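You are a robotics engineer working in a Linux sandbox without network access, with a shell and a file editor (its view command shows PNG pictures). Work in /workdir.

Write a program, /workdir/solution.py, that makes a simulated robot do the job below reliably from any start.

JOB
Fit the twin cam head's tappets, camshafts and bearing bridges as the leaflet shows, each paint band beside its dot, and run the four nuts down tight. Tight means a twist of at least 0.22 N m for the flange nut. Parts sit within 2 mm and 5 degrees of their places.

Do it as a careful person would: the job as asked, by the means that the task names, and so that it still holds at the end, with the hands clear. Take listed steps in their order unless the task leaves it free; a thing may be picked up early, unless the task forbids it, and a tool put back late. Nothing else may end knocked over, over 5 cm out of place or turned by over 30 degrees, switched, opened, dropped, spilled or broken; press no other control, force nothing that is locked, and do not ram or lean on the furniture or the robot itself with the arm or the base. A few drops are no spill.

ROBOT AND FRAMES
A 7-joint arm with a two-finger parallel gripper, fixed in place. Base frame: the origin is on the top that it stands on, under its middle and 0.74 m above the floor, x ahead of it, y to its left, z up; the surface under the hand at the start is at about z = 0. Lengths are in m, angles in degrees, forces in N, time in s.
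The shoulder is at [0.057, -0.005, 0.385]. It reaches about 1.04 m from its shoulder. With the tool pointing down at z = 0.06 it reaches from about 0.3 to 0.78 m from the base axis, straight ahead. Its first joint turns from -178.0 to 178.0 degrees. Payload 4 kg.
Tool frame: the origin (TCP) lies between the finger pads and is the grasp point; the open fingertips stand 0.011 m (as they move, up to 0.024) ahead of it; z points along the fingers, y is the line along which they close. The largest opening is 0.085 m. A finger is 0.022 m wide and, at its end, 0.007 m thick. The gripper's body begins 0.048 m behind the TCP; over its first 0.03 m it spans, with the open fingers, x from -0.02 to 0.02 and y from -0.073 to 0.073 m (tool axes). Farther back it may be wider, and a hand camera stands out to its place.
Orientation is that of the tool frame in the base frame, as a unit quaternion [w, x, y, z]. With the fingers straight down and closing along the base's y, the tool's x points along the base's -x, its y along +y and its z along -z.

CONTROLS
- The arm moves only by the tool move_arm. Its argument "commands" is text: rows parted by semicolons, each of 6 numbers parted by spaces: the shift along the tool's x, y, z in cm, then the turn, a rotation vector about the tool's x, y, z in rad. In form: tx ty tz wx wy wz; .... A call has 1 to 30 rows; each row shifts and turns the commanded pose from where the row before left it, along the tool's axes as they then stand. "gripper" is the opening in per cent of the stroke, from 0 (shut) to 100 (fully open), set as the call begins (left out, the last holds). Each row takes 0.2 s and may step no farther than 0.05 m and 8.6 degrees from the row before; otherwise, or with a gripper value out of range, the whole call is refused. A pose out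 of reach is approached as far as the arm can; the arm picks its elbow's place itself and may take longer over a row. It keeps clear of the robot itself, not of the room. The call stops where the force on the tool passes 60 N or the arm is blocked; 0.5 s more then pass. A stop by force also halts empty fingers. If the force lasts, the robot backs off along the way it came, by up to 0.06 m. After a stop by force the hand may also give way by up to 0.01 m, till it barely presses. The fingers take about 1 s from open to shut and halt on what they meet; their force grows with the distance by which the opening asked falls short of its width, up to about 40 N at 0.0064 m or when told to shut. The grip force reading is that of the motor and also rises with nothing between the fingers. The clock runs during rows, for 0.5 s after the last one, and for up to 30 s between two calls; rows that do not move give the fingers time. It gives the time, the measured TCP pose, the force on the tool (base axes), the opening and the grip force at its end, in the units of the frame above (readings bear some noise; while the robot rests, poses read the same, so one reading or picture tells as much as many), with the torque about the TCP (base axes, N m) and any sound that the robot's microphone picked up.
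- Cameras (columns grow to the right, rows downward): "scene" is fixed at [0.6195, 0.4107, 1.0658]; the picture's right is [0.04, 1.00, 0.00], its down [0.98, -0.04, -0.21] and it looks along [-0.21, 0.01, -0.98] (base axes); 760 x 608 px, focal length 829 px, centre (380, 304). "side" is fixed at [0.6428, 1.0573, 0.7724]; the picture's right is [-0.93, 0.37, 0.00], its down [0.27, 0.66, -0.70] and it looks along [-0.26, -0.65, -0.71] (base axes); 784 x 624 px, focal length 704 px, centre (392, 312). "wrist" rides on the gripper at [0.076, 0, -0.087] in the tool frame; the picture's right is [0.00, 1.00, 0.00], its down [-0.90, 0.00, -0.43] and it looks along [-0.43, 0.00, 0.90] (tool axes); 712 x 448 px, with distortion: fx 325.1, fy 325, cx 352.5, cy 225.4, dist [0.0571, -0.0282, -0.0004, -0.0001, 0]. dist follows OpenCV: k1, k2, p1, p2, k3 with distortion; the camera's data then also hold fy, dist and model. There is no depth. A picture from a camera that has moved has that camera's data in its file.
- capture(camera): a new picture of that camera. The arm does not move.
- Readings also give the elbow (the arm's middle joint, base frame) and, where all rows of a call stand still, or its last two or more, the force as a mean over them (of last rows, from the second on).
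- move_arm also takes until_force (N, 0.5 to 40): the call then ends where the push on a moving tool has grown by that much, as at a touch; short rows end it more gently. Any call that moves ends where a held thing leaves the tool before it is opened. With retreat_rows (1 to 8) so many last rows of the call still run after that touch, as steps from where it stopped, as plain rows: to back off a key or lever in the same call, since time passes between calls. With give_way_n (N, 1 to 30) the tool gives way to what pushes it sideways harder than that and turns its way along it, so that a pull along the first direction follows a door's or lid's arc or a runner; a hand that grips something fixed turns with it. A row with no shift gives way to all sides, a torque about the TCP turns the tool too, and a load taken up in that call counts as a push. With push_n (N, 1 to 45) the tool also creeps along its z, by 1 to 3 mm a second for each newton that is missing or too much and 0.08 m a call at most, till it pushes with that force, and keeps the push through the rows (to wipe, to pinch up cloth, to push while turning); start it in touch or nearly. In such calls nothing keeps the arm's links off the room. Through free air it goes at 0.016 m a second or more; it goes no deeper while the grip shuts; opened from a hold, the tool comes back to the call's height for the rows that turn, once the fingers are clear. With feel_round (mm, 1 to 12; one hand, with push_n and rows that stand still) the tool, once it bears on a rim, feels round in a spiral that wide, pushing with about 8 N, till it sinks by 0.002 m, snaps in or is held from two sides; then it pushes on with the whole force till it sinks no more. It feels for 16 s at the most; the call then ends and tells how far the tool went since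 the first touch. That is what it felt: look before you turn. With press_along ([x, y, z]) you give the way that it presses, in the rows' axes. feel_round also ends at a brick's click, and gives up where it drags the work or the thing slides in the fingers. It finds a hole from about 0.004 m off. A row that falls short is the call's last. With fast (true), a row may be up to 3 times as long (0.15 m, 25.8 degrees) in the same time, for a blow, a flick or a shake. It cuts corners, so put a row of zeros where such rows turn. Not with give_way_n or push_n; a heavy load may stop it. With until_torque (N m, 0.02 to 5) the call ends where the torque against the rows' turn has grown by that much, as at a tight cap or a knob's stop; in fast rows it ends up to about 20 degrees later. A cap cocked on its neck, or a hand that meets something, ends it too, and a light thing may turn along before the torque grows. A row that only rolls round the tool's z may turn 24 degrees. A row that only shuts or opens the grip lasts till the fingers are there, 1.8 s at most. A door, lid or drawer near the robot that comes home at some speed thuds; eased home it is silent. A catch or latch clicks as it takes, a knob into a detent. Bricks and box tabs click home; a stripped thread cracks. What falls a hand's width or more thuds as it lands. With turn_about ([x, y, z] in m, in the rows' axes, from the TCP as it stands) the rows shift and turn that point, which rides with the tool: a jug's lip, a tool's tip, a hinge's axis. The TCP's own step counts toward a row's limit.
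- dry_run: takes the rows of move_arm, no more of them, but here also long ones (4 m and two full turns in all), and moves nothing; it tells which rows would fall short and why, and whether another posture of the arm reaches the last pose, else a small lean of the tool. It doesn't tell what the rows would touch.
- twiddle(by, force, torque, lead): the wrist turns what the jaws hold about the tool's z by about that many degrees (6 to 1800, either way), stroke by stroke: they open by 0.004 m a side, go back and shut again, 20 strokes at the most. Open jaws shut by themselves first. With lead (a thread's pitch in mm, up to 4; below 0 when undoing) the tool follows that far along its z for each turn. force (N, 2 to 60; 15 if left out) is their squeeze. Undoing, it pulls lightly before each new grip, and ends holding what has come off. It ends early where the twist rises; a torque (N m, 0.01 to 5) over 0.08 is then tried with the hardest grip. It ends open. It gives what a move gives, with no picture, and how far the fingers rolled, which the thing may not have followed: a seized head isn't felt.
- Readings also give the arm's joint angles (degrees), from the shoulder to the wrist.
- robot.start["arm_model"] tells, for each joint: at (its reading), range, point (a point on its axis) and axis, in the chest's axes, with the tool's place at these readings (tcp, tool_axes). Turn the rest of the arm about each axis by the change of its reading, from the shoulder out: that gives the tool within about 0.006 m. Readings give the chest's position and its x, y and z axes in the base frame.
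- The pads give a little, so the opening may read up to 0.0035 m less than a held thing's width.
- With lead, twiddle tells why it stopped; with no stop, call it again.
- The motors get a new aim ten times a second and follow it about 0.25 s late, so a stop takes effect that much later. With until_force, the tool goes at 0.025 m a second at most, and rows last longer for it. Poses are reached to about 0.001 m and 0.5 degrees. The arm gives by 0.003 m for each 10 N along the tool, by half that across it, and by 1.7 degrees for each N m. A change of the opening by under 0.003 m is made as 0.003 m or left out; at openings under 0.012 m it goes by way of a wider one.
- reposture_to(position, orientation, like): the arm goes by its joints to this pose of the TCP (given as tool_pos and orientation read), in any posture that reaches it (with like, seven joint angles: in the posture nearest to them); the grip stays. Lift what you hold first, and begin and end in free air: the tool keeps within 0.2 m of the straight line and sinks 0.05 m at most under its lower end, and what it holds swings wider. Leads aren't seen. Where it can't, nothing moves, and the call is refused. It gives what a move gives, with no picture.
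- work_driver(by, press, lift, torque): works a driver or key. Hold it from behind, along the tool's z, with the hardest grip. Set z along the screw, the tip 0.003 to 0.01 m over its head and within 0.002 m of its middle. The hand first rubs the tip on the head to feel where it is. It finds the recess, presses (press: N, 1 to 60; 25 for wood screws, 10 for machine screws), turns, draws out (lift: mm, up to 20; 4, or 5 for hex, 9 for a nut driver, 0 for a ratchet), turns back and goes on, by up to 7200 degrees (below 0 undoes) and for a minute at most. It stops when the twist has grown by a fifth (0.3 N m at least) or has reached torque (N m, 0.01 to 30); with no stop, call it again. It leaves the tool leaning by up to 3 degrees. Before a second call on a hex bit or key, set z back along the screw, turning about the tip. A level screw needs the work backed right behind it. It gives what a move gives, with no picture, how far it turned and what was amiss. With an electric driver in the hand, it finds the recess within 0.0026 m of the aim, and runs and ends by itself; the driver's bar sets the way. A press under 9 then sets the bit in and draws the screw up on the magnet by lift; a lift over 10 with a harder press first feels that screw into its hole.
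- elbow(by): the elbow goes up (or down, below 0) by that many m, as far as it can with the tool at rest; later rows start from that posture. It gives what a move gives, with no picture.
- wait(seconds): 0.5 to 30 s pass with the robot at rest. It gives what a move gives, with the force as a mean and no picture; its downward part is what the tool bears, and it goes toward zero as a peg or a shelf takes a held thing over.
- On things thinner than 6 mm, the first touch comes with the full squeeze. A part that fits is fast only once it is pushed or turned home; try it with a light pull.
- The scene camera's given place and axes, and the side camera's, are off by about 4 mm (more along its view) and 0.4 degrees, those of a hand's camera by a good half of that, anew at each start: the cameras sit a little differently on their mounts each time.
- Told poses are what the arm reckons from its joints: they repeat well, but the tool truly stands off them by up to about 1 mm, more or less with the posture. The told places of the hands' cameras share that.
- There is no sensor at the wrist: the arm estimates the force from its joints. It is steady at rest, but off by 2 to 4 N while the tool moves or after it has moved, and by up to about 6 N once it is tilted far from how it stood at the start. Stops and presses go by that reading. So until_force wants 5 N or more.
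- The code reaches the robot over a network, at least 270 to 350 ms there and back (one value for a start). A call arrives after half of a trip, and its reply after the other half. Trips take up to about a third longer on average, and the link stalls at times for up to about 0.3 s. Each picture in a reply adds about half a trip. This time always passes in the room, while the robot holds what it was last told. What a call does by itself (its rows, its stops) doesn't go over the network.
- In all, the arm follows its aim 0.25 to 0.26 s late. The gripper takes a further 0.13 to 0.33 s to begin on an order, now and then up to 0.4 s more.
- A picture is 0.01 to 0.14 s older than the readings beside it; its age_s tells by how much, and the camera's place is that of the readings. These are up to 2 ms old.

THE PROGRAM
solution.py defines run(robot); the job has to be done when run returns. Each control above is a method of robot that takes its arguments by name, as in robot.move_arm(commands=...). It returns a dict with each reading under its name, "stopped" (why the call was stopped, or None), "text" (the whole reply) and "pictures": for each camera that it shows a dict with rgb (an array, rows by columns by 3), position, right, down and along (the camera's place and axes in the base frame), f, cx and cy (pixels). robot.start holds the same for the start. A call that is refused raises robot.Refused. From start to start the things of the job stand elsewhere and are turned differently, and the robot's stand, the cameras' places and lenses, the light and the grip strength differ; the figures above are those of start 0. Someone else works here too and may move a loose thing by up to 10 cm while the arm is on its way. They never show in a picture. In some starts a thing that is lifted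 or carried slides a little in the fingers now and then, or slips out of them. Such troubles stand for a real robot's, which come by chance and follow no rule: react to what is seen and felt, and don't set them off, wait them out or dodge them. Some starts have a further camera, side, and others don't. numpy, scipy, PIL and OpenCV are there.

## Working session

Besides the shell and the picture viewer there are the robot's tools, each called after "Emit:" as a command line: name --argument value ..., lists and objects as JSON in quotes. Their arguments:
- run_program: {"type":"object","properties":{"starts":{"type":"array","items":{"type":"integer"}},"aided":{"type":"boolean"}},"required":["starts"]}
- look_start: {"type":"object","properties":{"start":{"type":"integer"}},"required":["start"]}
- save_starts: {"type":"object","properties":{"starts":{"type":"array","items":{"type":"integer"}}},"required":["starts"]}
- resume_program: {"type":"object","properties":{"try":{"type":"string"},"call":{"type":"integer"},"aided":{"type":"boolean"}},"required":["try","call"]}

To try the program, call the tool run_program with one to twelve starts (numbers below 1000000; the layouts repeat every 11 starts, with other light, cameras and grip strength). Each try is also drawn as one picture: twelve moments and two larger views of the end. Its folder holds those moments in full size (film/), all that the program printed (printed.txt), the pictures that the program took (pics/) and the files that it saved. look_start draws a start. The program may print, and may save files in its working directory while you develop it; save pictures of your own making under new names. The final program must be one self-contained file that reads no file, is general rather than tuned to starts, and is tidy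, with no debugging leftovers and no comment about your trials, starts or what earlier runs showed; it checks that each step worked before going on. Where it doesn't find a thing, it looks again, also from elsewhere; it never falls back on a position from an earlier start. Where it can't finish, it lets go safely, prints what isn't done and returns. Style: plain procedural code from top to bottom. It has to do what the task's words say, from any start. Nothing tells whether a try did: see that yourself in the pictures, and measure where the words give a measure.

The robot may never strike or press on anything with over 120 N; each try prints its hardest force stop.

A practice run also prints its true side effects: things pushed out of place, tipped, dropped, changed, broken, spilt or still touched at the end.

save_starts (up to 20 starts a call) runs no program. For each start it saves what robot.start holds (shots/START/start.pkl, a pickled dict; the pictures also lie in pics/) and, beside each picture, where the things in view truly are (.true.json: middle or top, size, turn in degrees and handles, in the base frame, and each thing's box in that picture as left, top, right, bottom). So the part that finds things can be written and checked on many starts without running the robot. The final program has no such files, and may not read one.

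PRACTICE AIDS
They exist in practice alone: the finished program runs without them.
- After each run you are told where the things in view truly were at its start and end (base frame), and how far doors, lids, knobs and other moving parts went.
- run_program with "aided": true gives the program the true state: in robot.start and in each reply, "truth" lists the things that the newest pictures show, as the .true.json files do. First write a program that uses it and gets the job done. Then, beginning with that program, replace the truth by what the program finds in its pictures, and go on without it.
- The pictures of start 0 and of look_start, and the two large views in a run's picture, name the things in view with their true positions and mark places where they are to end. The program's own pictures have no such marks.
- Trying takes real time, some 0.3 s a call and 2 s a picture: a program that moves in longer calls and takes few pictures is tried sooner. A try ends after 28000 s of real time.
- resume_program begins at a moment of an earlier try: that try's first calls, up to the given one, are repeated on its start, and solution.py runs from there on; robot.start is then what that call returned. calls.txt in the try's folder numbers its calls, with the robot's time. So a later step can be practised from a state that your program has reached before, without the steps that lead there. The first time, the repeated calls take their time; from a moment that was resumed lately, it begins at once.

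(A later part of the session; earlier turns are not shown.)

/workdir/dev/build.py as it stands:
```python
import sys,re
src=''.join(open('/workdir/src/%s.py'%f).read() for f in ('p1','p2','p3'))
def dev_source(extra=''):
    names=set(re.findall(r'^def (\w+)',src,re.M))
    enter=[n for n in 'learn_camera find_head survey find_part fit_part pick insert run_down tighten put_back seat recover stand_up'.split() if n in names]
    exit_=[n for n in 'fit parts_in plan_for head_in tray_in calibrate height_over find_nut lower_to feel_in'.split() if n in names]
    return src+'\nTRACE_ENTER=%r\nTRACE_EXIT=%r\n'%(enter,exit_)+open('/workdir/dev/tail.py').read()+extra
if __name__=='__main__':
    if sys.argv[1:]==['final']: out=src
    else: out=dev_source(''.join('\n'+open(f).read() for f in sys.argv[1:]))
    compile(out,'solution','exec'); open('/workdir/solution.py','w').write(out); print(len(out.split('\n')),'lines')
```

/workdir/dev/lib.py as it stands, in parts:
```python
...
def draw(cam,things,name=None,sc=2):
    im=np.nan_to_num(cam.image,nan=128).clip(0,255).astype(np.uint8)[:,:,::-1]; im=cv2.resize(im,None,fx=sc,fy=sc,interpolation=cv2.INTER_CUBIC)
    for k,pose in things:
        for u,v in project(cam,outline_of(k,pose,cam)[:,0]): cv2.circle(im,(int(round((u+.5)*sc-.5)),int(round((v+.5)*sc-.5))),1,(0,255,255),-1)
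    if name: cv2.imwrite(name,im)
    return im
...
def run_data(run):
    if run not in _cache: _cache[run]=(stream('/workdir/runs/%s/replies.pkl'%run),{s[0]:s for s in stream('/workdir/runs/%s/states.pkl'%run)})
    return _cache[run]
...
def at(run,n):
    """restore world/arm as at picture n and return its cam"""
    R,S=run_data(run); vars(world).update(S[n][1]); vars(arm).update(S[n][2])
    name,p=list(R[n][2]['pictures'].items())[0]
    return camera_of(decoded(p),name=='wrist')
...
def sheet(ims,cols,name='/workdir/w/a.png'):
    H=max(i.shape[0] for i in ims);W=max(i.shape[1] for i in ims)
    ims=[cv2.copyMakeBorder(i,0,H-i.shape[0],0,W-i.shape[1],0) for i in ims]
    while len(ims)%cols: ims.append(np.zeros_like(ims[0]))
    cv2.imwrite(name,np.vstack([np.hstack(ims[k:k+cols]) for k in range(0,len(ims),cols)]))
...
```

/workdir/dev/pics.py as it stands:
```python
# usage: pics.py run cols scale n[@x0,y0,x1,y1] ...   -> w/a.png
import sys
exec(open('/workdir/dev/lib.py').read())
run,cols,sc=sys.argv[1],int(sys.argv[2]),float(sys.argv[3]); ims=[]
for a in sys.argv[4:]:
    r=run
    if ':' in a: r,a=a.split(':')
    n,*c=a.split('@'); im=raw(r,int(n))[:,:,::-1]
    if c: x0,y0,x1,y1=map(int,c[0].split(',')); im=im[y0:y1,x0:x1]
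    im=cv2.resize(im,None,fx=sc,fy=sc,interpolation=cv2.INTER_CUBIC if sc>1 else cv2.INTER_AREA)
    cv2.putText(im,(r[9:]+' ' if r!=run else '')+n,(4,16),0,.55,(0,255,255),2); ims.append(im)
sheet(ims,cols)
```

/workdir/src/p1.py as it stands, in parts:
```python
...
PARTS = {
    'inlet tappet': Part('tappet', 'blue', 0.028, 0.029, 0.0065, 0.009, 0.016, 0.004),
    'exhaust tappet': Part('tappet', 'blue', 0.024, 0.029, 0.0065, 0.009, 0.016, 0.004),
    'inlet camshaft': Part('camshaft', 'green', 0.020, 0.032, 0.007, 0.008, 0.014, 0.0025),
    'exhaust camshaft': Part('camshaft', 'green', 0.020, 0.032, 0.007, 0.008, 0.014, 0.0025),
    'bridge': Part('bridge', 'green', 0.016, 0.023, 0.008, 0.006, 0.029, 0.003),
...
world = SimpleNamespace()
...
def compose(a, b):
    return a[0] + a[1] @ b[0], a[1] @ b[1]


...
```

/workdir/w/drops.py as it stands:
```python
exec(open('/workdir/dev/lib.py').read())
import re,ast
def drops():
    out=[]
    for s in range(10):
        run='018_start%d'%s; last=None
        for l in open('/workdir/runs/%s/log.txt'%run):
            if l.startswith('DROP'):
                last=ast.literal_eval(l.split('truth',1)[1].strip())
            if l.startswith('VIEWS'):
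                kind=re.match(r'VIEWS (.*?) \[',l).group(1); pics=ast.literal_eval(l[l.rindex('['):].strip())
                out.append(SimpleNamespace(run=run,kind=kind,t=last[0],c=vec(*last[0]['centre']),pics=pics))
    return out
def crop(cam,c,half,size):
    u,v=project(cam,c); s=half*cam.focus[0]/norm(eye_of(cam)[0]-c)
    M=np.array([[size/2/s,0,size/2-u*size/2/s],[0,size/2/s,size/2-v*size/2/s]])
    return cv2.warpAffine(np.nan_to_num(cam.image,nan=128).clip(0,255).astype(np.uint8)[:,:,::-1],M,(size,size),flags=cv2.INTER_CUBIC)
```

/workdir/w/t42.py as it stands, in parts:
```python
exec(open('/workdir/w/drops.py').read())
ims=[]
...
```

View /workdir/w/a.png

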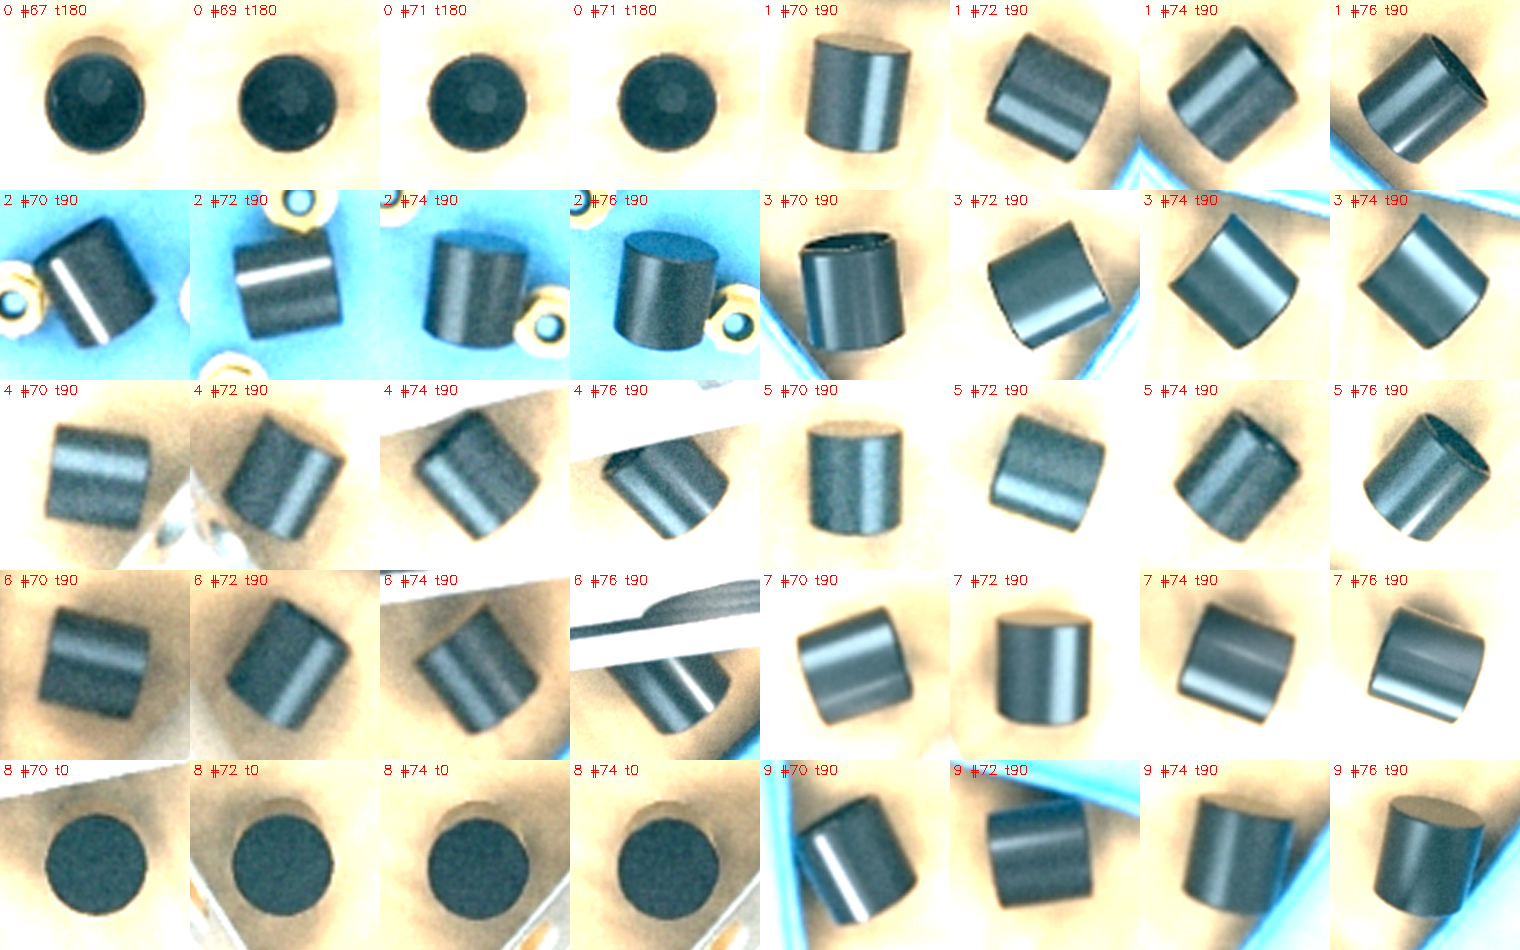

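```bash
cd /workdir && grep -n -A12 "VIEWS nut" runs/018_start1/log.txt | cut -c1-220; echo; grep -c dry runs/018_start8/log.txt; grep -B3 -A3 -m2 dry runs/018_start8/log.txt | cut -c1-220; grep -A8 "VIEWS nut" runs/018_start8/log.txt | cut -c1-200;  grep dry runs/018_start8/log.txt | sed -n '100p'; python3 - <<'E'
import pickle
exec(open('/workdir/dev/lib.py').read())
R,S=run_data('018_start8')
import collections
print(collections.Counter(r[2]['text'][:400] for r in R if r[0]=='dry_run').most_common(4))
E
```

```text
142:VIEWS nut [np.float64(0.423), np.float64(0.242), np.float64(0.008)] [94, 96, 98, 100]
143-#102 t157.6 1r <[417.9 264.2 170.2] y-76.4 l[0.  0.2]> e[ 0.4 -0.4  0.2] F[-2.1  0.  -1. ] T-0.24 g22.1/0 j7 -86 gap=0.0220 
144-< plan_for  None
145-#103 t159.0 1r <[417.9 264.2 170.2] y-76.4 l[0.  0.2]> e[ 0.4 -0.4  0.2] F[-2.1  0.1 -1.2] T-0.24 g28.2/0 j7 -86 gap=0.0280 
146-< plan_for  {grip=<[ 5.5  0.  16.6] y180.0 l[-6.  0.]> take=<[373.3 664.6  32. ] y85.6> put=<[  0. -28.  86.] y0.0>}
147-> pick {exhaust camshaft <[373.3 664.6  32. ] y85.6> n178 s0.95 m0.60 d[-0.3  1.4 -0. ] [-0.   0.  -0.4]} {grip=<[ 5.5  0.  16.6] y180.0 l[-6.  0.]> take=<[373.3 664.6  32. ] y85.6> put=<[  0. -28.  86.] y0.0>}
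148-  #106 t163.0 12r <[373.9 669.3 170. ] y-94.5 l[-6.   0.3]> e[ 0.2 -0.7 -0. ] F[-1.6  0.4  0.3] T-0.13 g28.2/0 j7 -149  
149-  #107 pic wrist settle[-0.1  0.2 -0. ] e[ 0.  -0.3 -0. ]
150-  < fit pick {exhaust camshaft <[373.2 664.7  32.4] y85.2> n160 s0.99 m0.62 d[0.1 0.1 0.4] [-0.  -0.  -0.4]}
151-  #108 t165.2 4r <[373.9 670.2  84.5] y-95.0 l[-5.9  0.1]> e[ 0.2 -0.  -0.2] F[-0.2 -0.8  2.3] T-0.12 g28.2/0 j7 -148  
152-  #109 pic wrist settle[-0.2 -0.2  0.2] e[ 0.  -0.1  0. ]
153-  < fit pick {exhaust camshaft <[373.2 664.5  33.3] y85.2> n302 s0.93 m0.60 d[-0.2  0.1  1.3] [-0.  0. -0.]}
154-  #110 t168.5 10r <[373.8 670.5  48.3] y-95.0 l[-6.   0.2]> e[ 0.2  0.5 -0.3] F[-0.9  0.1  0.2] T0.00 g28.2/0 j7 -148 until_force=7 

89
#99 t163.4 1r <[337.1 243.8 170.2] y154.6 l[ 0.  -0.1]> e[0.1 0.8 0.2] F[-0.5 -1.   0.4] T0.09 g21.9/0 j7 95 gap=0.0220 
< plan_for  None
#100 t165.0 1r <[337.2 243.8 170.2] y154.6 l[-0.1 -0.2]> e[0.2 0.8 0.2] F[-0.5 -1.3  0.3] T0.09 g28.1/0 j7 95 gap=0.0280 
#102 dry would fall short: row 1, 2 (row 1: the arm would meet the robot's body; short by 0.007 m a
#104 dry would fall short: row 1, 2 (row 1: the arm would meet the robot's body; short by 0.007 m a
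#106 dry would fall short: row 1, 2 (row 1: the arm would meet the robot's body; short by 0.011 m a
#108 dry would fall short: row 2 (row 2: the arm would meet the robot's body; short by 0.041 m and 
#110 dry would fall short: row 1, 2 (row 1: the arm would meet the robot's body; short by 0.007 m a
VIEWS nut [np.float64(0.316), np.float64(0.253), np.float64(0.004)] [91, 93, 95, 97]
#99 t163.4 1r <[337.1 243.8 170.2] y154.6 l[ 0.  -0.1]> e[0.1 0.8 0.2] F[-0.5 -1.   0.4] T0.09 g21.9/0 j7 95 gap=0.0220 
< plan_for  None
#100 t165.0 1r <[337.2 243.8 170.2] y154.6 l[-0.1 -0.2]> e[0.2 0.8 0.2] F[-0.5 -1.3  0.3] T0.09 g28.1/0 j7 95 gap=0.0280 
#102 dry would fall short: row 1, 2 (row 1: the arm would meet the robot's body; short by 0.007 m a
#104 dry would fall short: row 1, 2 (row 1: the arm would meet the robot's body; short by 0.007 m a
#106 dry would fall short: row 1, 2 (row 1: the arm would meet the robot's body; short by 0.011 m a
#108 dry would fall short: row 2 (row 2: the arm would meet the robot's body; short by 0.041 m and 
#110 dry would fall short: row 1, 2 (row 1: the arm would meet the robot's body; short by 0.007 m a
[('every row is in reach', 99), ("would fall short: row 1, 2 (row 1: the arm would meet the robot's body; short by 0.007 m and 0.0 degrees; no clear posture reaches the last pose from here; it does with the tool turned by [-30.0, 5.0, 0.0] degrees about the base axes)", 2), ("would fall short: row 4 (row 4: the arm would meet the robot's body; short by 0.033 m and 0.0 degrees; no clear posture reaches the last pose from here; it does with the tool turned by [-12.0, -8.0, 3.0] degrees about the base axes)", 2), ("would fall short: row 1, 2 (row 1: the arm would meet the robot's body; short by 0.011 m and 0.0 degrees; no clear posture reaches the last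 pose from here; it does with the tool turned by [-29.0, 5.0, -2.0] degrees about the base axes)", 1)]
```

```bash
cd /workdir && cat > dev/x_deep.py <<'E'
for _k in ('inlet tappet', 'exhaust tappet'):
    PARTS[_k] = PARTS[_k]._replace(bite=0.017, slack=0.012)
_do_job = do_job
def do_job(todo):
    del todo[4:]
    _do_job(todo)
E
python3 dev/build.py dev/x_deep.py; for r in 016_start10 017_start27 017_start30 017_start31 017_start28 016_start13; do echo == $r; grep -B2 -m1 "left the tool" runs/$r/log.txt | cut -c1-330; done
```

```text
1288 lines
== 016_start10
  < pick  True
  > insert <[75. 28. 70.] y180.0>
    #78 t121.5 26r <[499.1 348.9 169.1] y78.4 l[-5.9 -0.2]> e[253.  -34.6  -0.9] F[-1.5 -1.3 -2.9] T0.01 g0.0/32 j7 59  heard: thud ; stopped in row 15: the held thing left the tool; the commanded pose is now the measured one
== 017_start27
  < pick  True
  > insert <[34.2 28.  70. ] y-45.0>
    #60 t90.3 14r <[323.1  12.2 169.8] y78.7 l[-0.3 -0.2]> e[   2.5 -265.4   -0.2] F[-0.2 -1.2 -0.1] T-0.20 g0.0/24 j7 100  heard: thud ; stopped in row 6: the held thing left the tool; the commanded pose is now the measured one
== 017_start30
  < pick  True
  > insert <[-34.2  28.   70. ] y0.0>
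    #42 t69.0 16r <[529.5 277.8 169.8] y51.4 l[-0.  -0.4]> e[319.3 -22.8  -0.2] F[0.8 0.1 0.8] T0.00 g0.0/18 j7 16  stopped in row 7: the held thing left the tool; the commanded pose is now the measured one
== 017_start31
  < pick  True
  > insert <[75. 28. 70.] y0.0>
    #78 t118.1 16r <[ 708.4 -306.1  162.9] y-59.7 l[-0.1  0.2]> e[ 159.  -344.3   -7.1] F[ 0.8 -1.6  0.1] T0.08 g0.0/23 j7 -34  stopped in row 4: the held thing left the tool; the commanded pose is now the measured one
== 017_start28
  < pick  True
  > insert <[-102.5  -47.3  120. ] y0.0>
    #236 t356.4 19r <[533.5 409.  171.2] y87.9 l[-0.2 -0.4]> e[ 65.8 -12.5   1.2] F[0.5 0.3 0.4] T0.02 g0.0/21 j7 26  heard: thud ; stopped in row 11: the held thing left the tool; the commanded pose is now the measured one
== 016_start13
  < pick  True
  > insert <[ 0. 28. 86.] y0.0>
    #220 t281.1 14r <[ 34.9 268.3 165.4] y-7.9 l[-0.1 -8.7]> e[-295.2  -21.9   -4.6] F[-1.4  0.1 -0.4] T-0.21 g0.0/26 j7 -107  stopped in row 5: the held thing left the tool; the commanded pose is now the measured one
```

Emit:
run_program --starts '[10,27,30,31]'

```text
start 10: the program ran to its end; ended at 229 s after 128 calls; force stops 0; side effects: none; picture: runs/019_start10/film.png
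truly, at the start (base frame, m): twin cam head middle [0.321, 0.405, 0.058], turned 175.0 degrees; inlet tappet middle [0.719, 0.319, 0.017], turned -177.0 degrees; inlet tappet middle [0.669, 0.316, 0.017], turned -177.0 degrees; inlet tappet middle [0.619, 0.313, 0.017], turned -177.0 degrees; inlet tappet middle [0.57, 0.31, 0.017], turned -177.0 degrees; inlet camshaft middle [0.033, 0.323, 0.032], turned -169.0 degrees; exhaust tappet middle [0.716, 0.374, 0.017], turned -177.0 degrees; exhaust tappet middle [0.666, 0.371, 0.017], turned -177.0 degrees; exhaust tappet middle [0.616, 0.368, 0.017], turned -177.0 degrees; exhaust tappet middle [0.566, 0.365, 0.017], turned -177.0 degrees; exhaust camshaft middle [0.022, 0.378, 0.032], turned -169.0 degrees; bearing bridge middle [0.058, 0.427, 0.014], turned 101.0 degrees; bearing bridge middle [0.052, 0.46, 0.014], turned 101.0 degrees; flange nut middle [0.713, 0.429, 0.015], turned -177.0 degrees; flange nut middle [0.663, 0.426, 0.015], turned -177.0 degrees; flange nut middle [0.613, 0.423, 0.015], turned -177.0 degrees
truly, at the end (base frame, m): twin cam head middle [0.321, 0.405, 0.058], turned 175.0 degrees; inlet tappet middle [0.244, 0.384, 0.058], turned -83.0 degrees; inlet tappet middle [0.284, 0.38, 0.058], turned -152.0 degrees; inlet tappet middle [0.353, 0.375, 0.058], turned -151.0 degrees; inlet tappet middle [0.394, 0.372, 0.058], turned -88.0 degrees; inlet camshaft middle [0.033, 0.323, 0.032], turned -169.0 degrees; exhaust tappet middle [0.716, 0.373, 0.017], turned -177.0 degrees; exhaust tappet middle [0.666, 0.37, 0.017], turned -177.0 degrees; exhaust tappet middle [0.616, 0.368, 0.017], turned -177.0 degrees; exhaust tappet middle [0.566, 0.365, 0.017], turned -177.0 degrees; exhaust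 camshaft middle [0.022, 0.378, 0.032], turned -169.0 degrees; bearing bridge middle [0.058, 0.427, 0.014], turned 101.0 degrees; bearing bridge middle [0.052, 0.46, 0.014], turned 101.0 degrees; flange nut middle [0.713, 0.428, 0.015], turned -177.0 degrees; flange nut middle [0.663, 0.425, 0.015], turned -177.0 degrees; flange nut middle [0.613, 0.422, 0.015], turned -177.0 degrees
robot time 228, calls 128, pics 37, real 312

start 27: the program ran to its end; ended at 130 s after 87 calls; force stops 0; side effects: none; picture: runs/019_start27/film.png
truly, at the start (base frame, m): twin cam head middle [0.363, 0.289, 0.058], turned 156.0 degrees; inlet tappet middle [0.333, -0.07, 0.017], turned 101.0 degrees; inlet tappet middle [0.324, -0.021, 0.017], turned 101.0 degrees; inlet tappet middle [0.314, 0.028, 0.017], turned 101.0 degrees; inlet tappet middle [0.304, 0.077, 0.017], turned 101.0 degrees; inlet camshaft middle [0.317, 0.645, 0.032], turned 97.0 degrees; exhaust tappet middle [0.387, -0.059, 0.017], turned 101.0 degrees; exhaust tappet middle [0.378, -0.01, 0.017], turned 101.0 degrees; exhaust tappet middle [0.368, 0.039, 0.017], turned 101.0 degrees; exhaust tappet middle [0.358, 0.088, 0.017], turned 101.0 degrees; exhaust camshaft middle [0.373, 0.652, 0.032], turned 97.0 degrees; bearing bridge middle [0.418, 0.612, 0.014], turned 7.0 degrees; bearing bridge middle [0.452, 0.616, 0.014], turned 7.0 degrees; flange nut middle [0.441, -0.049, 0.015], turned 101.0 degrees; flange nut middle [0.432, 0.0, 0.015], turned 101.0 degrees; flange nut middle [0.422, 0.049, 0.015], turned 101.0 degrees
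truly, at the end (base frame, m): twin cam head middle [0.363, 0.289, 0.058], turned 156.0 degrees; inlet tappet middle [0.283, 0.294, 0.058], turned 78.0 degrees; inlet tappet middle [0.32, 0.277, 0.058], turned 140.0 degrees; inlet tappet middle [0.384, 0.25, 0.058], turned 138.0 degrees; inlet tappet middle [0.421, 0.233, 0.058], turned -147.0 degrees; inlet camshaft middle [0.317, 0.645, 0.032], turned 97.0 degrees; exhaust tappet middle [0.387, -0.059, 0.017], turned 101.0 degrees; exhaust tappet middle [0.378, -0.01, 0.017], turned 101.0 degrees; exhaust tappet middle [0.368, 0.039, 0.017], turned 101.0 degrees; exhaust tappet middle [0.358, 0.088, 0.017], turned 101.0 degrees; exhaust camshaft middle [0.373, 0.652, 0.032], turned 97.0 degrees; bearing bridge middle [0.418, 0.612, 0.014], turned 7.0 degrees; bearing bridge middle [0.452, 0.616, 0.014], turned 7.0 degrees; flange nut middle [0.441, -0.049, 0.015], turned 101.0 degrees; flange nut middle [0.432, 0.0, 0.015], turned 101.0 degrees; flange nut middle [0.422, 0.049, 0.015], turned 101.0 degrees
robot time 130, calls 87, pics 28, real 168

start 30: the program ran to its end; ended at 184 s after 102 calls; force stops 0; side effects: none; picture: runs/019_start30/film.png
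truly, at the start (base frame, m): twin cam head middle [0.244, 0.327, 0.058], turned 78.0 degrees; inlet tappet middle [0.698, 0.304, 0.017], turned -160.0 degrees; inlet tappet middle [0.651, 0.287, 0.017], turned -160.0 degrees; inlet tappet middle [0.604, 0.27, 0.017], turned -160.0 degrees; inlet tappet middle [0.556, 0.253, 0.017], turned -160.0 degrees; inlet camshaft middle [-0.013, 0.25, 0.032], turned 174.0 degrees; exhaust tappet middle [0.679, 0.356, 0.017], turned -160.0 degrees; exhaust tappet middle [0.632, 0.339, 0.017], turned -160.0 degrees; exhaust tappet middle [0.585, 0.322, 0.017], turned -160.0 degrees; exhaust tappet middle [0.538, 0.305, 0.017], turned -160.0 degrees; exhaust camshaft middle [-0.008, 0.305, 0.032], turned 174.0 degrees; bearing bridge middle [0.042, 0.34, 0.014], turned 84.0 degrees; bearing bridge middle [0.045, 0.374, 0.014], turned 84.0 degrees; flange nut middle [0.661, 0.407, 0.015], turned -160.0 degrees; flange nut middle [0.614, 0.391, 0.015], turned -160.0 degrees; flange nut middle [0.567, 0.374, 0.015], turned -160.0 degrees
truly, at the end (base frame, m): twin cam head middle [0.244, 0.327, 0.058], turned 78.0 degrees; inlet tappet middle [0.441, 0.274, 0.014], turned -96.0 degrees; inlet tappet middle [0.224, 0.367, 0.058], turned -128.0 degrees; inlet tappet middle [0.21, 0.299, 0.058], turned -128.0 degrees; inlet tappet middle [0.202, 0.259, 0.058], turned -130.0 degrees; inlet camshaft middle [-0.013, 0.25, 0.032], turned 174.0 degrees; exhaust tappet middle [0.679, 0.355, 0.017], turned -161.0 degrees; exhaust tappet middle [0.632, 0.339, 0.017], turned -161.0 degrees; exhaust tappet middle [0.585, 0.322, 0.017], turned -161.0 degrees; exhaust tappet middle [0.537, 0.305, 0.017], turned -161.0 degrees; exhaust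 camshaft middle [-0.008, 0.305, 0.032], turned 174.0 degrees; bearing bridge middle [0.042, 0.34, 0.014], turned 84.0 degrees; bearing bridge middle [0.045, 0.374, 0.014], turned 84.0 degrees; flange nut middle [0.661, 0.407, 0.015], turned -160.0 degrees; flange nut middle [0.614, 0.39, 0.015], turned -161.0 degrees; flange nut middle [0.566, 0.374, 0.015], turned -161.0 degrees
Not done: the inlet tappet at x = 75 mm, y = 28 mm on the head.
robot time 184, calls 102, pics 37, real 232

start 31: the program ran to its end; ended at 131 s after 87 calls; force stops 0; side effects: none; picture: runs/019_start31/film.png
truly, at the start (base frame, m): twin cam head middle [0.476, 0.002, 0.058], turned 5.0 degrees; inlet tappet middle [0.707, -0.306, 0.017], turned 144.0 degrees; inlet tappet middle [0.666, -0.277, 0.017], turned 144.0 degrees; inlet tappet middle [0.626, -0.248, 0.017], turned 144.0 degrees; inlet tappet middle [0.585, -0.218, 0.017], turned 144.0 degrees; inlet camshaft middle [0.196, 0.183, 0.032], turned 139.0 degrees; exhaust tappet middle [0.739, -0.262, 0.017], turned 144.0 degrees; exhaust tappet middle [0.699, -0.233, 0.017], turned 144.0 degrees; exhaust tappet middle [0.658, -0.203, 0.017], turned 144.0 degrees; exhaust tappet middle [0.618, -0.174, 0.017], turned 144.0 degrees; exhaust camshaft middle [0.233, 0.225, 0.032], turned 139.0 degrees; bearing bridge middle [0.293, 0.225, 0.014], turned 49.0 degrees; bearing bridge middle [0.316, 0.25, 0.014], turned 49.0 degrees; flange nut middle [0.771, -0.218, 0.015], turned 144.0 degrees; flange nut middle [0.731, -0.188, 0.015], turned 144.0 degrees; flange nut middle [0.69, -0.159, 0.015], turned 144.0 degrees
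truly, at the end (base frame, m): twin cam head middle [0.476, 0.002, 0.058], turned 5.0 degrees; inlet tappet middle [0.549, 0.036, 0.058], turned -140.0 degrees; inlet tappet middle [0.509, 0.033, 0.058], turned 165.0 degrees; inlet tappet middle [0.44, 0.027, 0.058], turned 173.0 degrees; inlet tappet middle [0.399, 0.023, 0.058], turned 152.0 degrees; inlet camshaft middle [0.196, 0.183, 0.032], turned 139.0 degrees; exhaust tappet middle [0.738, -0.262, 0.017], turned 144.0 degrees; exhaust tappet middle [0.698, -0.232, 0.017], turned 144.0 degrees; exhaust tappet middle [0.658, -0.203, 0.017], turned 144.0 degrees; exhaust tappet middle [0.617, -0.173, 0.017], turned 144.0 degrees; exhaust camshaft middle [0.233, 0.225, 0.032], turned 139.0 degrees; bearing bridge middle [0.293, 0.225, 0.014], turned 49.0 degrees; bearing bridge middle [0.316, 0.25, 0.014], turned 49.0 degrees; flange nut middle [0.771, -0.217, 0.015], turned 144.0 degrees; flange nut middle [0.731, -0.188, 0.015], turned 144.0 degrees; flange nut middle [0.69, -0.158, 0.015], turned 144.0 degrees
robot time 131, calls 87, pics 28, real 169
```

```bash
cd /workdir && for r in 019_start10 019_start27 019_start30 019_start31; do echo == $r; grep -E "left the tool|measure_held|> insert|thud|< pick  False" runs/$r/log.txt | cut -c1-250; done
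```

```text
== 019_start10
  > insert <[-75.  28.  70.] y0.0>
    < fit measure_held {inlet tappet <[392.8 371.8 163.4] y175.0> n23 s0.96 m0.64 d[0.3 0.1 0.4] [ 0.   0.1 -0. ]}
    < fit measure_held {inlet tappet <[393.4 372.3  98. ] y175.0> n23 s0.92 m0.50 d[ 0.2 -0.   0.2] [ 0.   0.1 -0. ]}
  > insert <[-34.2  28.   70. ] y0.0>
    < fit measure_held {inlet tappet <[353.  375.6 164.5] y175.3> n21 s0.88 m0.69 d[ 0.3 -0.1  0.4] [ 0.   0.1 -0. ]}
    < fit measure_held {inlet tappet <[352.5 375.2  98.1] y175.3> n16 s0.67 m0.40 d[-0.  -0.   0.1] [-0.  0. -0.]}
  > insert <[34.2 28.  70. ] y-45.0>
    < fit measure_held {inlet tappet <[284.9 381.2 163.8] y130.1> n23 s0.96 m0.80 d[ 0.3 -0.   0.3] [-0.   0.1  0. ]}
    < fit measure_held {inlet tappet <[284.2 381.4  98.1] y130.1> n20 s0.83 m0.59 d[0.1 0.1 0.1] [ 0.  0. -0.]}
  > insert <[75. 28. 70.] y180.0>
    < fit measure_held {inlet tappet <[245.  383.3 162.6] y-4.5> n8 s0.33 m0.29 d[-0.1 -0.1 -0. ] [-0. -0. -0.]}
    < fit measure_held {inlet tappet <[246.  383.4  97.6] y-4.4> n6 s0.25 m0.21 d[ 1.7 -0.  -0.1] [-0. -0. -0.]}
    < fit measure_held {inlet tappet <[245.1 383.7 163.6] y-4.5> n8 s0.33 m0.30 d[ 0.7 -0.1 -0.1] [-0.  0.  0.]}
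    < fit measure_held {inlet tappet <[245.4 384.2  97. ] y-5.0> n8 s0.33 m0.24 d[ 1.7  0.1 -0.1] [ 0. -0.  0.]}
    < fit measure_held {inlet tappet <[244.7 383.8 163.4] y-4.7> n6 s0.25 m0.28 d[ 0.9 -0.1 -0.1] [-0. -0. -0.]}
    < fit measure_held {inlet tappet <[245.3 384.2  97.7] y-4.6> n5 s0.21 m0.24 d[ 0.8  0.  -0.1] [ 0. -0.  0.]}
  > insert <[75. 28. 70.] y180.0>
    < fit measure_held {inlet tappet <[244.3 384.7 163. ] y-4.9> n24 s1.00 m0.74 d[0.2 0.1 0.5] [-0.   0.2  0. ]}
    < fit measure_held {inlet tappet <[244.7 384.6  98.4] y-4.5> n22 s0.92 m0.51 d[0.2 0.  0.2] [-0.   0.1  0. ]}
== 019_start27
  > insert <[-75.  28.  70.] y0.0>
    < fit measure_held {inlet tappet <[421.  234.1 163.3] y155.9> n21 s0.88 m0.75 d[-0.3 -0.1  0.3] [-0.   0.1  0. ]}
    < fit measure_held {inlet tappet <[420.  233.7  98.3] y156.5> n21 s0.88 m0.77 d[ 0.1 -0.1  0.2] [-0.   0.1  0. ]}
  > insert <[-34.2  28.   70. ] y15.0>
    < fit measure_held {inlet tappet <[382.7 250.6 163.9] y171.2> n20 s0.83 m0.67 d[0.1 0.1 0.3] [-0.   0.1  0. ]}
    < fit measure_held {inlet tappet <[384.7 249.6  98. ] y171.2> n11 s0.46 m0.40 d[-1.2 -0.1 -0. ] [-0. -0. -0.]}
  > insert <[34.2 28.  70. ] y-45.0>
    < fit measure_held {inlet tappet <[320.6 277.1 164.2] y111.3> n24 s1.00 m0.64 d[-0.2  0.   0.3] [ 0.   0.1 -0. ]}
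    < fit measure_held {inlet tappet <[319.8 277.9  97.8] y111.3> n22 s0.92 m0.47 d[ 0.1 -0.   0.2] [-0.   0.1  0. ]}
  > insert <[75. 28. 70.] y180.0>
    < fit measure_held {inlet tappet <[282.7 294.8 163.7] y-23.6> n23 s0.96 m0.80 d[-0.3  0.1  0.3] [-0.   0.1  0. ]}
    < fit measure_held {inlet tappet <[282.8 293.9  98.4] y-23.6> n20 s0.83 m0.75 d[0.1 0.  0.2] [-0.   0.1  0. ]}
== 019_start30
  > insert <[-75.  28.  70.] y0.0>
    < fit measure_held {inlet tappet <[202.7 259.7 163.5] y78.1> n23 s0.96 m0.73 d[-0.3 -0.1  0.4] [-0.   0.1  0. ]}
    < fit measure_held {inlet tappet <[202.7 260.1  98.1] y78.4> n23 s0.96 m0.64 d[0.1 0.1 0.2] [-0.   0.1  0. ]}
  > insert <[-34.2  28.   70. ] y0.0>
    < fit measure_held {inlet tappet <[210.4 299.1 163.1] y78.2> n24 s1.00 m0.76 d[-0.1 -0.2  0.4] [-0.   0.1  0. ]}
    < fit measure_held {inlet tappet <[211.  300.   97.3] y78.7> n14 s0.58 m0.30 d[ 0. -0.  0.] [ 0.  0. -0.]}
  > insert <[34.2 28.  70. ] y-45.0>
    < fit measure_held {inlet tappet <[222.9 365.2 163.2] y33.2> n16 s0.64 m0.44 d[-1.5  0.1 -0.1] [ 0.  -0.1  0. ]}
    < fit measure_held {inlet tappet <[223.4 366.2  97.1] y33.2> n15 s0.60 m0.49 d[-1.5  0.1 -0.2] [-0.  -0.1 -0. ]}
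  > insert <[75. 28. 70.] y0.0>
    #78 t125.7 18r <[259.8 401.3 170.7] y73.7 l[-0.1 -0.5]> e[27.3 -5.8  0.7] F[ 2.2 -0.1  1. ] T-0.18 g0.0/28 j7 -2  heard: thud, thud ; stopped in row 17: the held thing left the tool; the commanded pose is now the measured one
== 019_start31
  > insert <[-75.  28.  70.] y0.0>
    < fit measure_held {inlet tappet <[400.1  24.3 164. ] y4.7> n22 s0.92 m0.67 d[-0.1  0.   0.4] [ 0.   0.2 -0. ]}
    < fit measure_held {inlet tappet <[398.8  23.9  98. ] y4.7> n13 s0.54 m0.41 d[-1.3 -0.   0. ] [ 0. -0.  0.]}
  > insert <[-34.2  28.   70. ] y0.0>
    < fit measure_held {inlet tappet <[439.4  27.6 164.4] y5.0> n22 s0.92 m0.64 d[-0.2  0.2  0.4] [-0.   0.1  0. ]}
    < fit measure_held {inlet tappet <[439.   27.5  97.8] y5.0> n11 s0.44 m0.29 d[-1.3  0.   0. ] [-0. -0. -0.]}
  > insert <[34.2 28.  70. ] y-45.0>
    < fit measure_held {inlet tappet <[508.2  34.1 163.9] y-39.7> n24 s1.00 m0.71 d[-0.1  0.1  0.4] [ 0.   0.2 -0. ]}
    < fit measure_held {inlet tappet <[507.8  34.8  98.2] y-40.2> n12 s0.50 m0.52 d[-1.3  0.1 -0. ] [ 0. -0.  0.]}
  > insert <[75. 28. 70.] y0.0>
    < fit measure_held {inlet tappet <[549.5  37.3 163.8] y4.7> n16 s0.64 m0.33 d[-0.5  0.1  0.1] [ 0.  0. -0.]}
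    < fit measure_held {inlet tappet <[549.3  37.   98. ] y4.7> n16 s0.64 m0.30 d[-1.2 -0.1 -0. ] [ 0. -0.  0.]}
```

```bash
cd /workdir && awk '/> insert <\[75/{c++} c==1' runs/019_start10/log.txt | head -32 | cut -c1-210; grep -B12 -m1 '> insert <\[75' runs/019_start10/log.txt | cut -c1-210; python3 dev/pics.py 019_start10 3 2.2 61@240,200,470,448 79@240,200,470,448 81@240,200,470,448
```

```text
  > insert <[75. 28. 70.] y180.0>
    #79 t123.5 26r <[247.  383.7 169.6] y-4.6 l[-6. -0.]> e[ 0.8 -0.4 -0.4] F[-1.7  1.  -2.3] T0.13 g27.4/43 j7 -53  
    #80 pic wrist settle[ 0.4 -0.6 -0.5] e[ 0.7 -0.3 -0.4]
    < fit measure_held {inlet tappet <[245.  383.3 162.6] y-4.5> n8 s0.33 m0.29 d[-0.1 -0.1 -0. ] [-0. -0. -0.]}
    < fit track_head {head <[321.1 405.9   0. ] y175.3> n240 s0.94 m0.75 d[-0.2  0.2 -0. ] [-0.  0.  0.]}
    #81 t125.5 3r <[246.9 384.  104.7] y-4.6 l[-6.1 -0. ]> e[0.4 0.1 0.1] F[-1.7 -0.6 -1.3] T0.04 g27.4/43 j7 -50  
    #82 pic wrist settle[-0.2 -0.7 -0.4] e[ 0.2 -0.2 -0.1]
    < fit measure_held {inlet tappet <[246.  383.4  97.6] y-4.4> n6 s0.25 m0.21 d[ 1.7 -0.  -0.1] [-0. -0. -0.]}
    < fit track_head {head <[320.9 405.9   0. ] y175.2> n155 s0.80 m0.72 d[ 0.2 -0.  -0. ] [-0.  0. -0.]}
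    #83 t127.1 1r <[246.7 384.1  97.7] y-4.6 l[-6.1 -0.1]> e[0.5 0.1 0.2] F[-1.6 -0.4 -1.8] T0.02 g27.4/43 j7 -50  
    #84 t129.0 6r <[246.8 384.   89.8] y-4.6 l[-6. -0.]> e[ 0.6  0.  13.3] F[-1.8 -0.8 -0.7] T0.01 g27.4/43 j7 -50 until_force=8 stopped in row 5: the force on the tool changed by as much as was asked; the comm
    < lower_to  0.0133
    #85 t130.6 4r <[246.6 384.2  89.8] y-4.6 l[-6.1 -0. ]> e[ 0.4  0.2 13.3] F[-2.4 -1.2 -0.5] T-0.05 g27.4/43 j7 -50 until_force=18 stopped in row 4: the force on the tool changed by as much as was asked; the 
    < lower_to  0.0133
    #86 t140.6 2r <[246.3 383.4  90. ] y-3.6 l[-6.   1.3]> e[ 0.1 -0.6  0.2] F[ 0.2  0.4 -0.2] T-0.03 g27.4/43 j7 -48 push_n=10 feel_round=3 press_along=[0.1027 -0.0028 0.9947] the tool went since the first tou
    < feel_in  0.0135
    #87 t142.4 5r <[246.8 383.8 170.6] y-4.7 l[-6.1 -0.1]> e[ 0.6 -0.2  0.6] F[-0.1 -1.3 -0.7] T-0.06 g27.4/43 j7 -53  
    #88 pic wrist settle[-0.  -0.3 -0.5] e[ 0. -0.  0.]
    < fit measure_held {inlet tappet <[245.1 383.7 163.6] y-4.5> n8 s0.33 m0.30 d[ 0.7 -0.1 -0.1] [-0.  0.  0.]}
    < fit track_head {head <[321. 406.   0.] y175.3> n234 s0.92 m0.75 d[-0.1 -0.1 -0. ] [-0.  0.  0.]}
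    #89 t144.5 3r <[246.3 383.9 104.2] y-5.0 l[-5.8 -0. ]> e[-0.  -0.  -0.3] F[-0.4 -0.2 -1. ] T0.04 g27.4/43 j7 -51  
    #90 pic wrist settle[-0.2  0.1 -0.5] e[-0.1  0.  -0.4]
    < fit measure_held {inlet tappet <[245.4 384.2  97. ] y-5.0> n8 s0.33 m0.24 d[ 1.7  0.1 -0.1] [ 0. -0.  0.]}
    < fit track_head {head <[321.1 406.    0. ] y175.3> n146 s0.76 m0.73 d[-0.1 -0.  -0. ] [0. 0. 0.]}
    #91 t146.1 1r <[246.3 384.4  97.4] y-5.0 l[-5.8 -0.1]> e[-0.1  0.4 -0.1] F[-0.2 -1.2 -1.2] T0.09 g27.4/43 j7 -51  
    #92 t148.0 6r <[246.2 384.5  89.4] y-5.0 l[-5.8 -0. ]> e[-0.2  0.5 12.9] F[ 0.  -0.2 -1.2] T0.09 g27.4/42 j7 -51 until_force=8 stopped in row 5: the force on the tool changed by as much as was asked; the co
    < lower_to  0.0129
    #93 t149.6 4r <[246.2 384.6  89.4] y-5.0 l[-5.8 -0.1]> e[-0.2  0.6 12.9] F[-0.6 -0.7 -1. ] T0.07 g27.4/43 j7 -51 until_force=18 stopped in row 4: the force on the tool changed by as much as was asked; the c
    < lower_to  0.0129
    #94 t158.4 2r <[246.7 383.8  89.5] y-3.9 l[-6.1  0.7]> e[ 0.3 -0.2  0.1] F[-1.1  0.5 -0.4] T0.03 g27.4/42 j7 -49 push_n=10 feel_round=3 press_along=[0.1027 -0.0028 0.9947] the tool went since the first touc
    < feel_in  0.0130
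    #95 t160.3 5r <[246.2 383.6 170.3] y-4.8 l[-6.1 -0.1]> e[-0.2 -0.4  0.3] F[-0.2 -0.8 -2.1] T-0.11 g27.4/43 j7 -54  
  < plan_for  {grip=<[2.4 0.  6.6] y0.0 l[-6.  0.]> take=<[718.9 319.4  29. ] y150.0> put=<[75. 28. 70.] y180.0>}
  > pick {inlet tappet <[718.9 319.4  29. ] y-0.0> n48 s1.00 m0.86 d[-0.  -0.1  0. ] [-0. -0. -0.]} {grip=<[2.4 0.  6.6] y0.0 l[-6.  0.]> take=<[718.9 319.4  29. ] y150.0> put=<[75. 28. 70.] y180.0>}
    #73 t110.4 15r <[716.8 319.7 168.3] y149.9 l[-5.8 -0.1]> e[ 0.  -0.9 -1.7] F[-0.4 -0.7 -1.8] T0.02 g37.1/0 j7 116  
    #74 pic wrist settle[-0.6  0.5  1.4] e[-0.3 -0.1 -0.1]
    < fit pick {inlet tappet <[718.8 319.3  29. ] y150.0> n48 s1.00 m0.76 d[0.  0.1 0. ] [ 0.  0. -0.]}
    #75 t112.6 4r <[716.5 320.3  71.2] y149.9 l[-5.9 -0.2]> e[-0.2 -0.2 -0.3] F[-0.8  1.7 -0.1] T-0.06 g37.1/0 j7 114  
    #76 pic wrist settle[0.4 0.2 0. ] e[ 0.1  0.  -0.2]
    < fit pick {inlet tappet <[718.9 319.5  29.5] y150.0> n93 s0.97 m0.80 d[ 0.  -0.3  0.5] [ 0.  0. -0.]}
    #77 t115.8 9r <[716.8 320.7  35.1] y149.9 l[-5.9 -0.2]> e[-0.  -0.1 -0.4] F[-0.8  0.1  1.1] T0.15 g37.1/0 j7 114 until_force=7 
    < lower_to  -0.0004
    #78 t117.4 1r <[716.9 320.8  35.5] y149.9 l[-5.9 -0.2]> e[ 0.1  0.  -0. ] F[-0.8  0.1  1.4] T0.16 g27.4/43 j7 114 gap=0 
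  < pick  True
  > insert <[75. 28. 70.] y180.0>Traceback (most recent call last):
  File "/workdir/dev/pics.py", line 8, in <module>
    n,*c=a.split('@'); im=raw(r,int(n))[:,:,::-1]
                          ~~~^^^^^^^^^^
  File "<string>", line 37, in raw
IndexError: list index out of range
```

View /workdir/w/a.png

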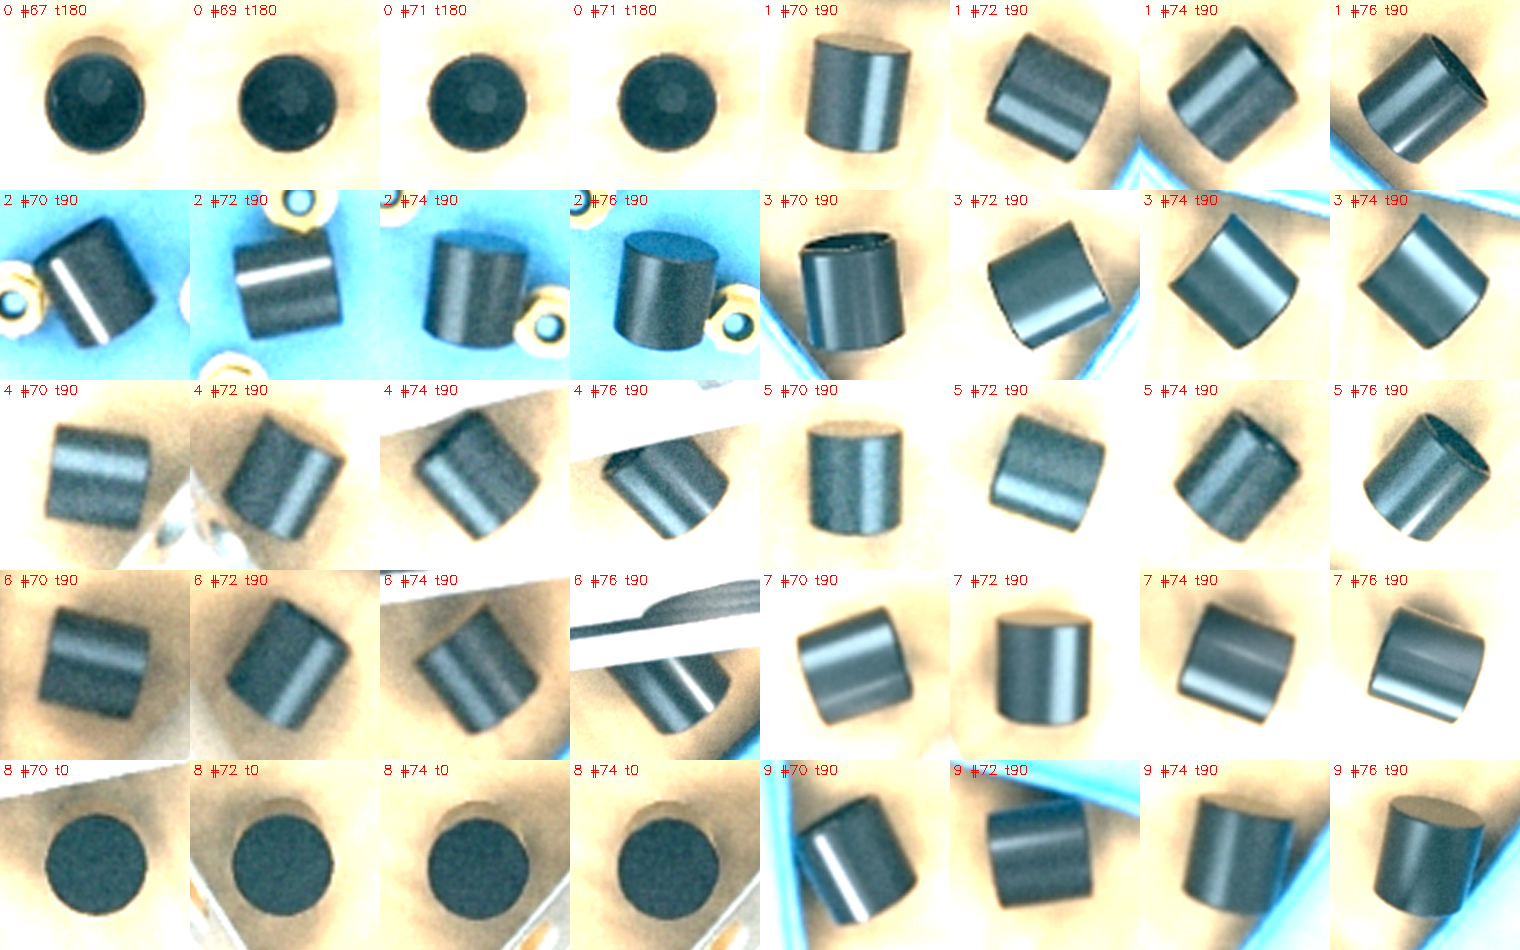

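```bash
cd /workdir && cat > w/t43.py <<'E'
exec(open('/workdir/w/drops.py').read())
import sys
ims=[]
for a in sys.argv[1:]:
    run,n=a.split(':'); cam=at(run,int(n)); pose=compose(cam.tool,world.held)
    im=draw(cam,[(world.kind,pose)],sc=3)[780:1344,780:1340].copy(); cv2.putText(im,a,(3,14),0,.5,(0,255,255),1); ims.append(im)
sheet(ims,3)
E
grep -n "pic wrist" runs/019_start10/log.txt | awk '{print $2}' | tr '\n' ' '; python3 w/t43.py 019_start10:64 019_start10:80 019_start10:82
```

```text
#3 #5 #7 #9 #12 #14 #19 #21 #25 #27 #32 #37 #39 #43 #45 #51 #56 #58 #62 #64 #69 #74 #76 #80 #82 #88 #90 #96 #98 #109 #114 #116 #120 #122 #127 
```

View /workdir/w/a.png

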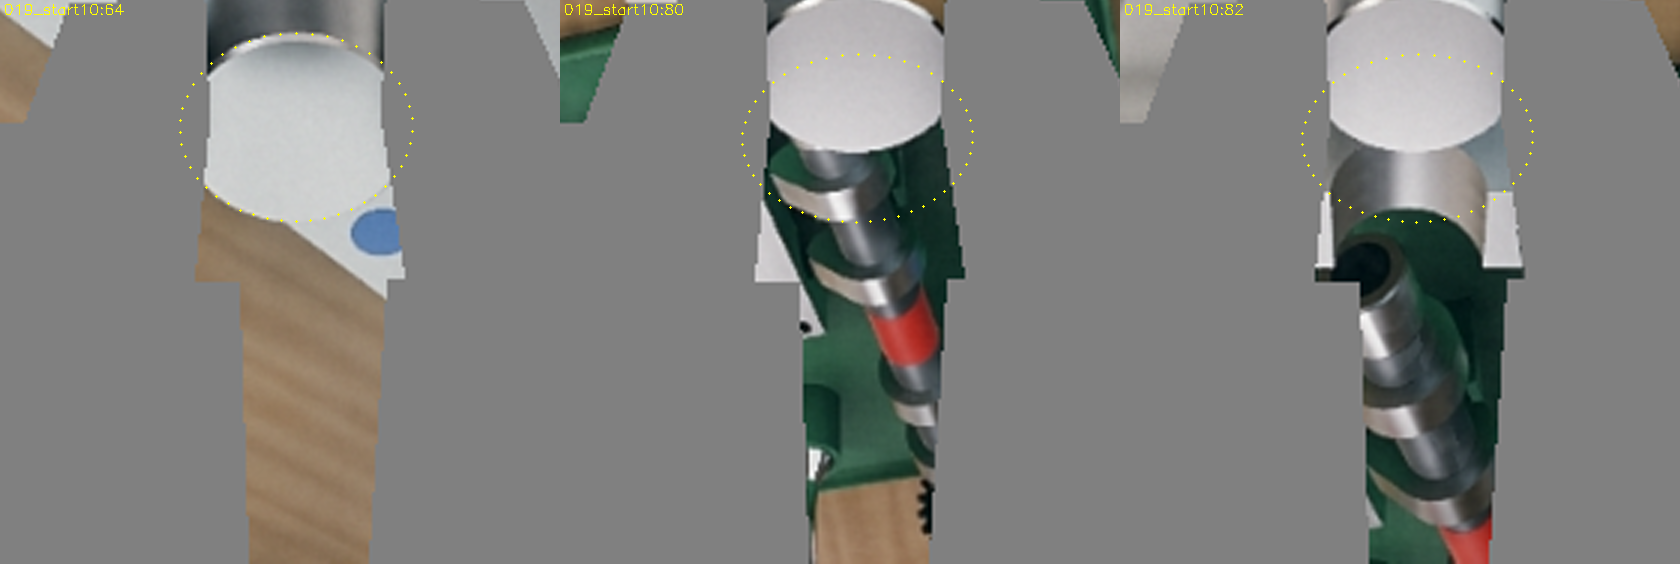

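```bash
cd /workdir && cp -r src w/src_v19 && cat > w/t44.py <<'E'
exec(open('/workdir/w/drops.py').read())
ims=[]
D=drops()
for d in D:
    if d.kind=='bridge':
        for n in d.pics: ims.append(crop(at(d.run,n),d.c,0.075,380))
d=[d for d in D if d.run=='018_start0' and 'cam' in d.kind][0]
for n in d.pics: ims.append(crop(at(d.run,n),d.c,0.09,380))
sheet(ims,4)
E
python3 w/t44.py; ls shots/0/pics; grep -l . w/t*.py | wc -l
```

```text
000_scene.json
000_scene.png
000_scene.true.json
000_side.json
000_side.png
000_side.true.json
000_wrist.json
000_wrist.png
000_wrist.true.json
36
```

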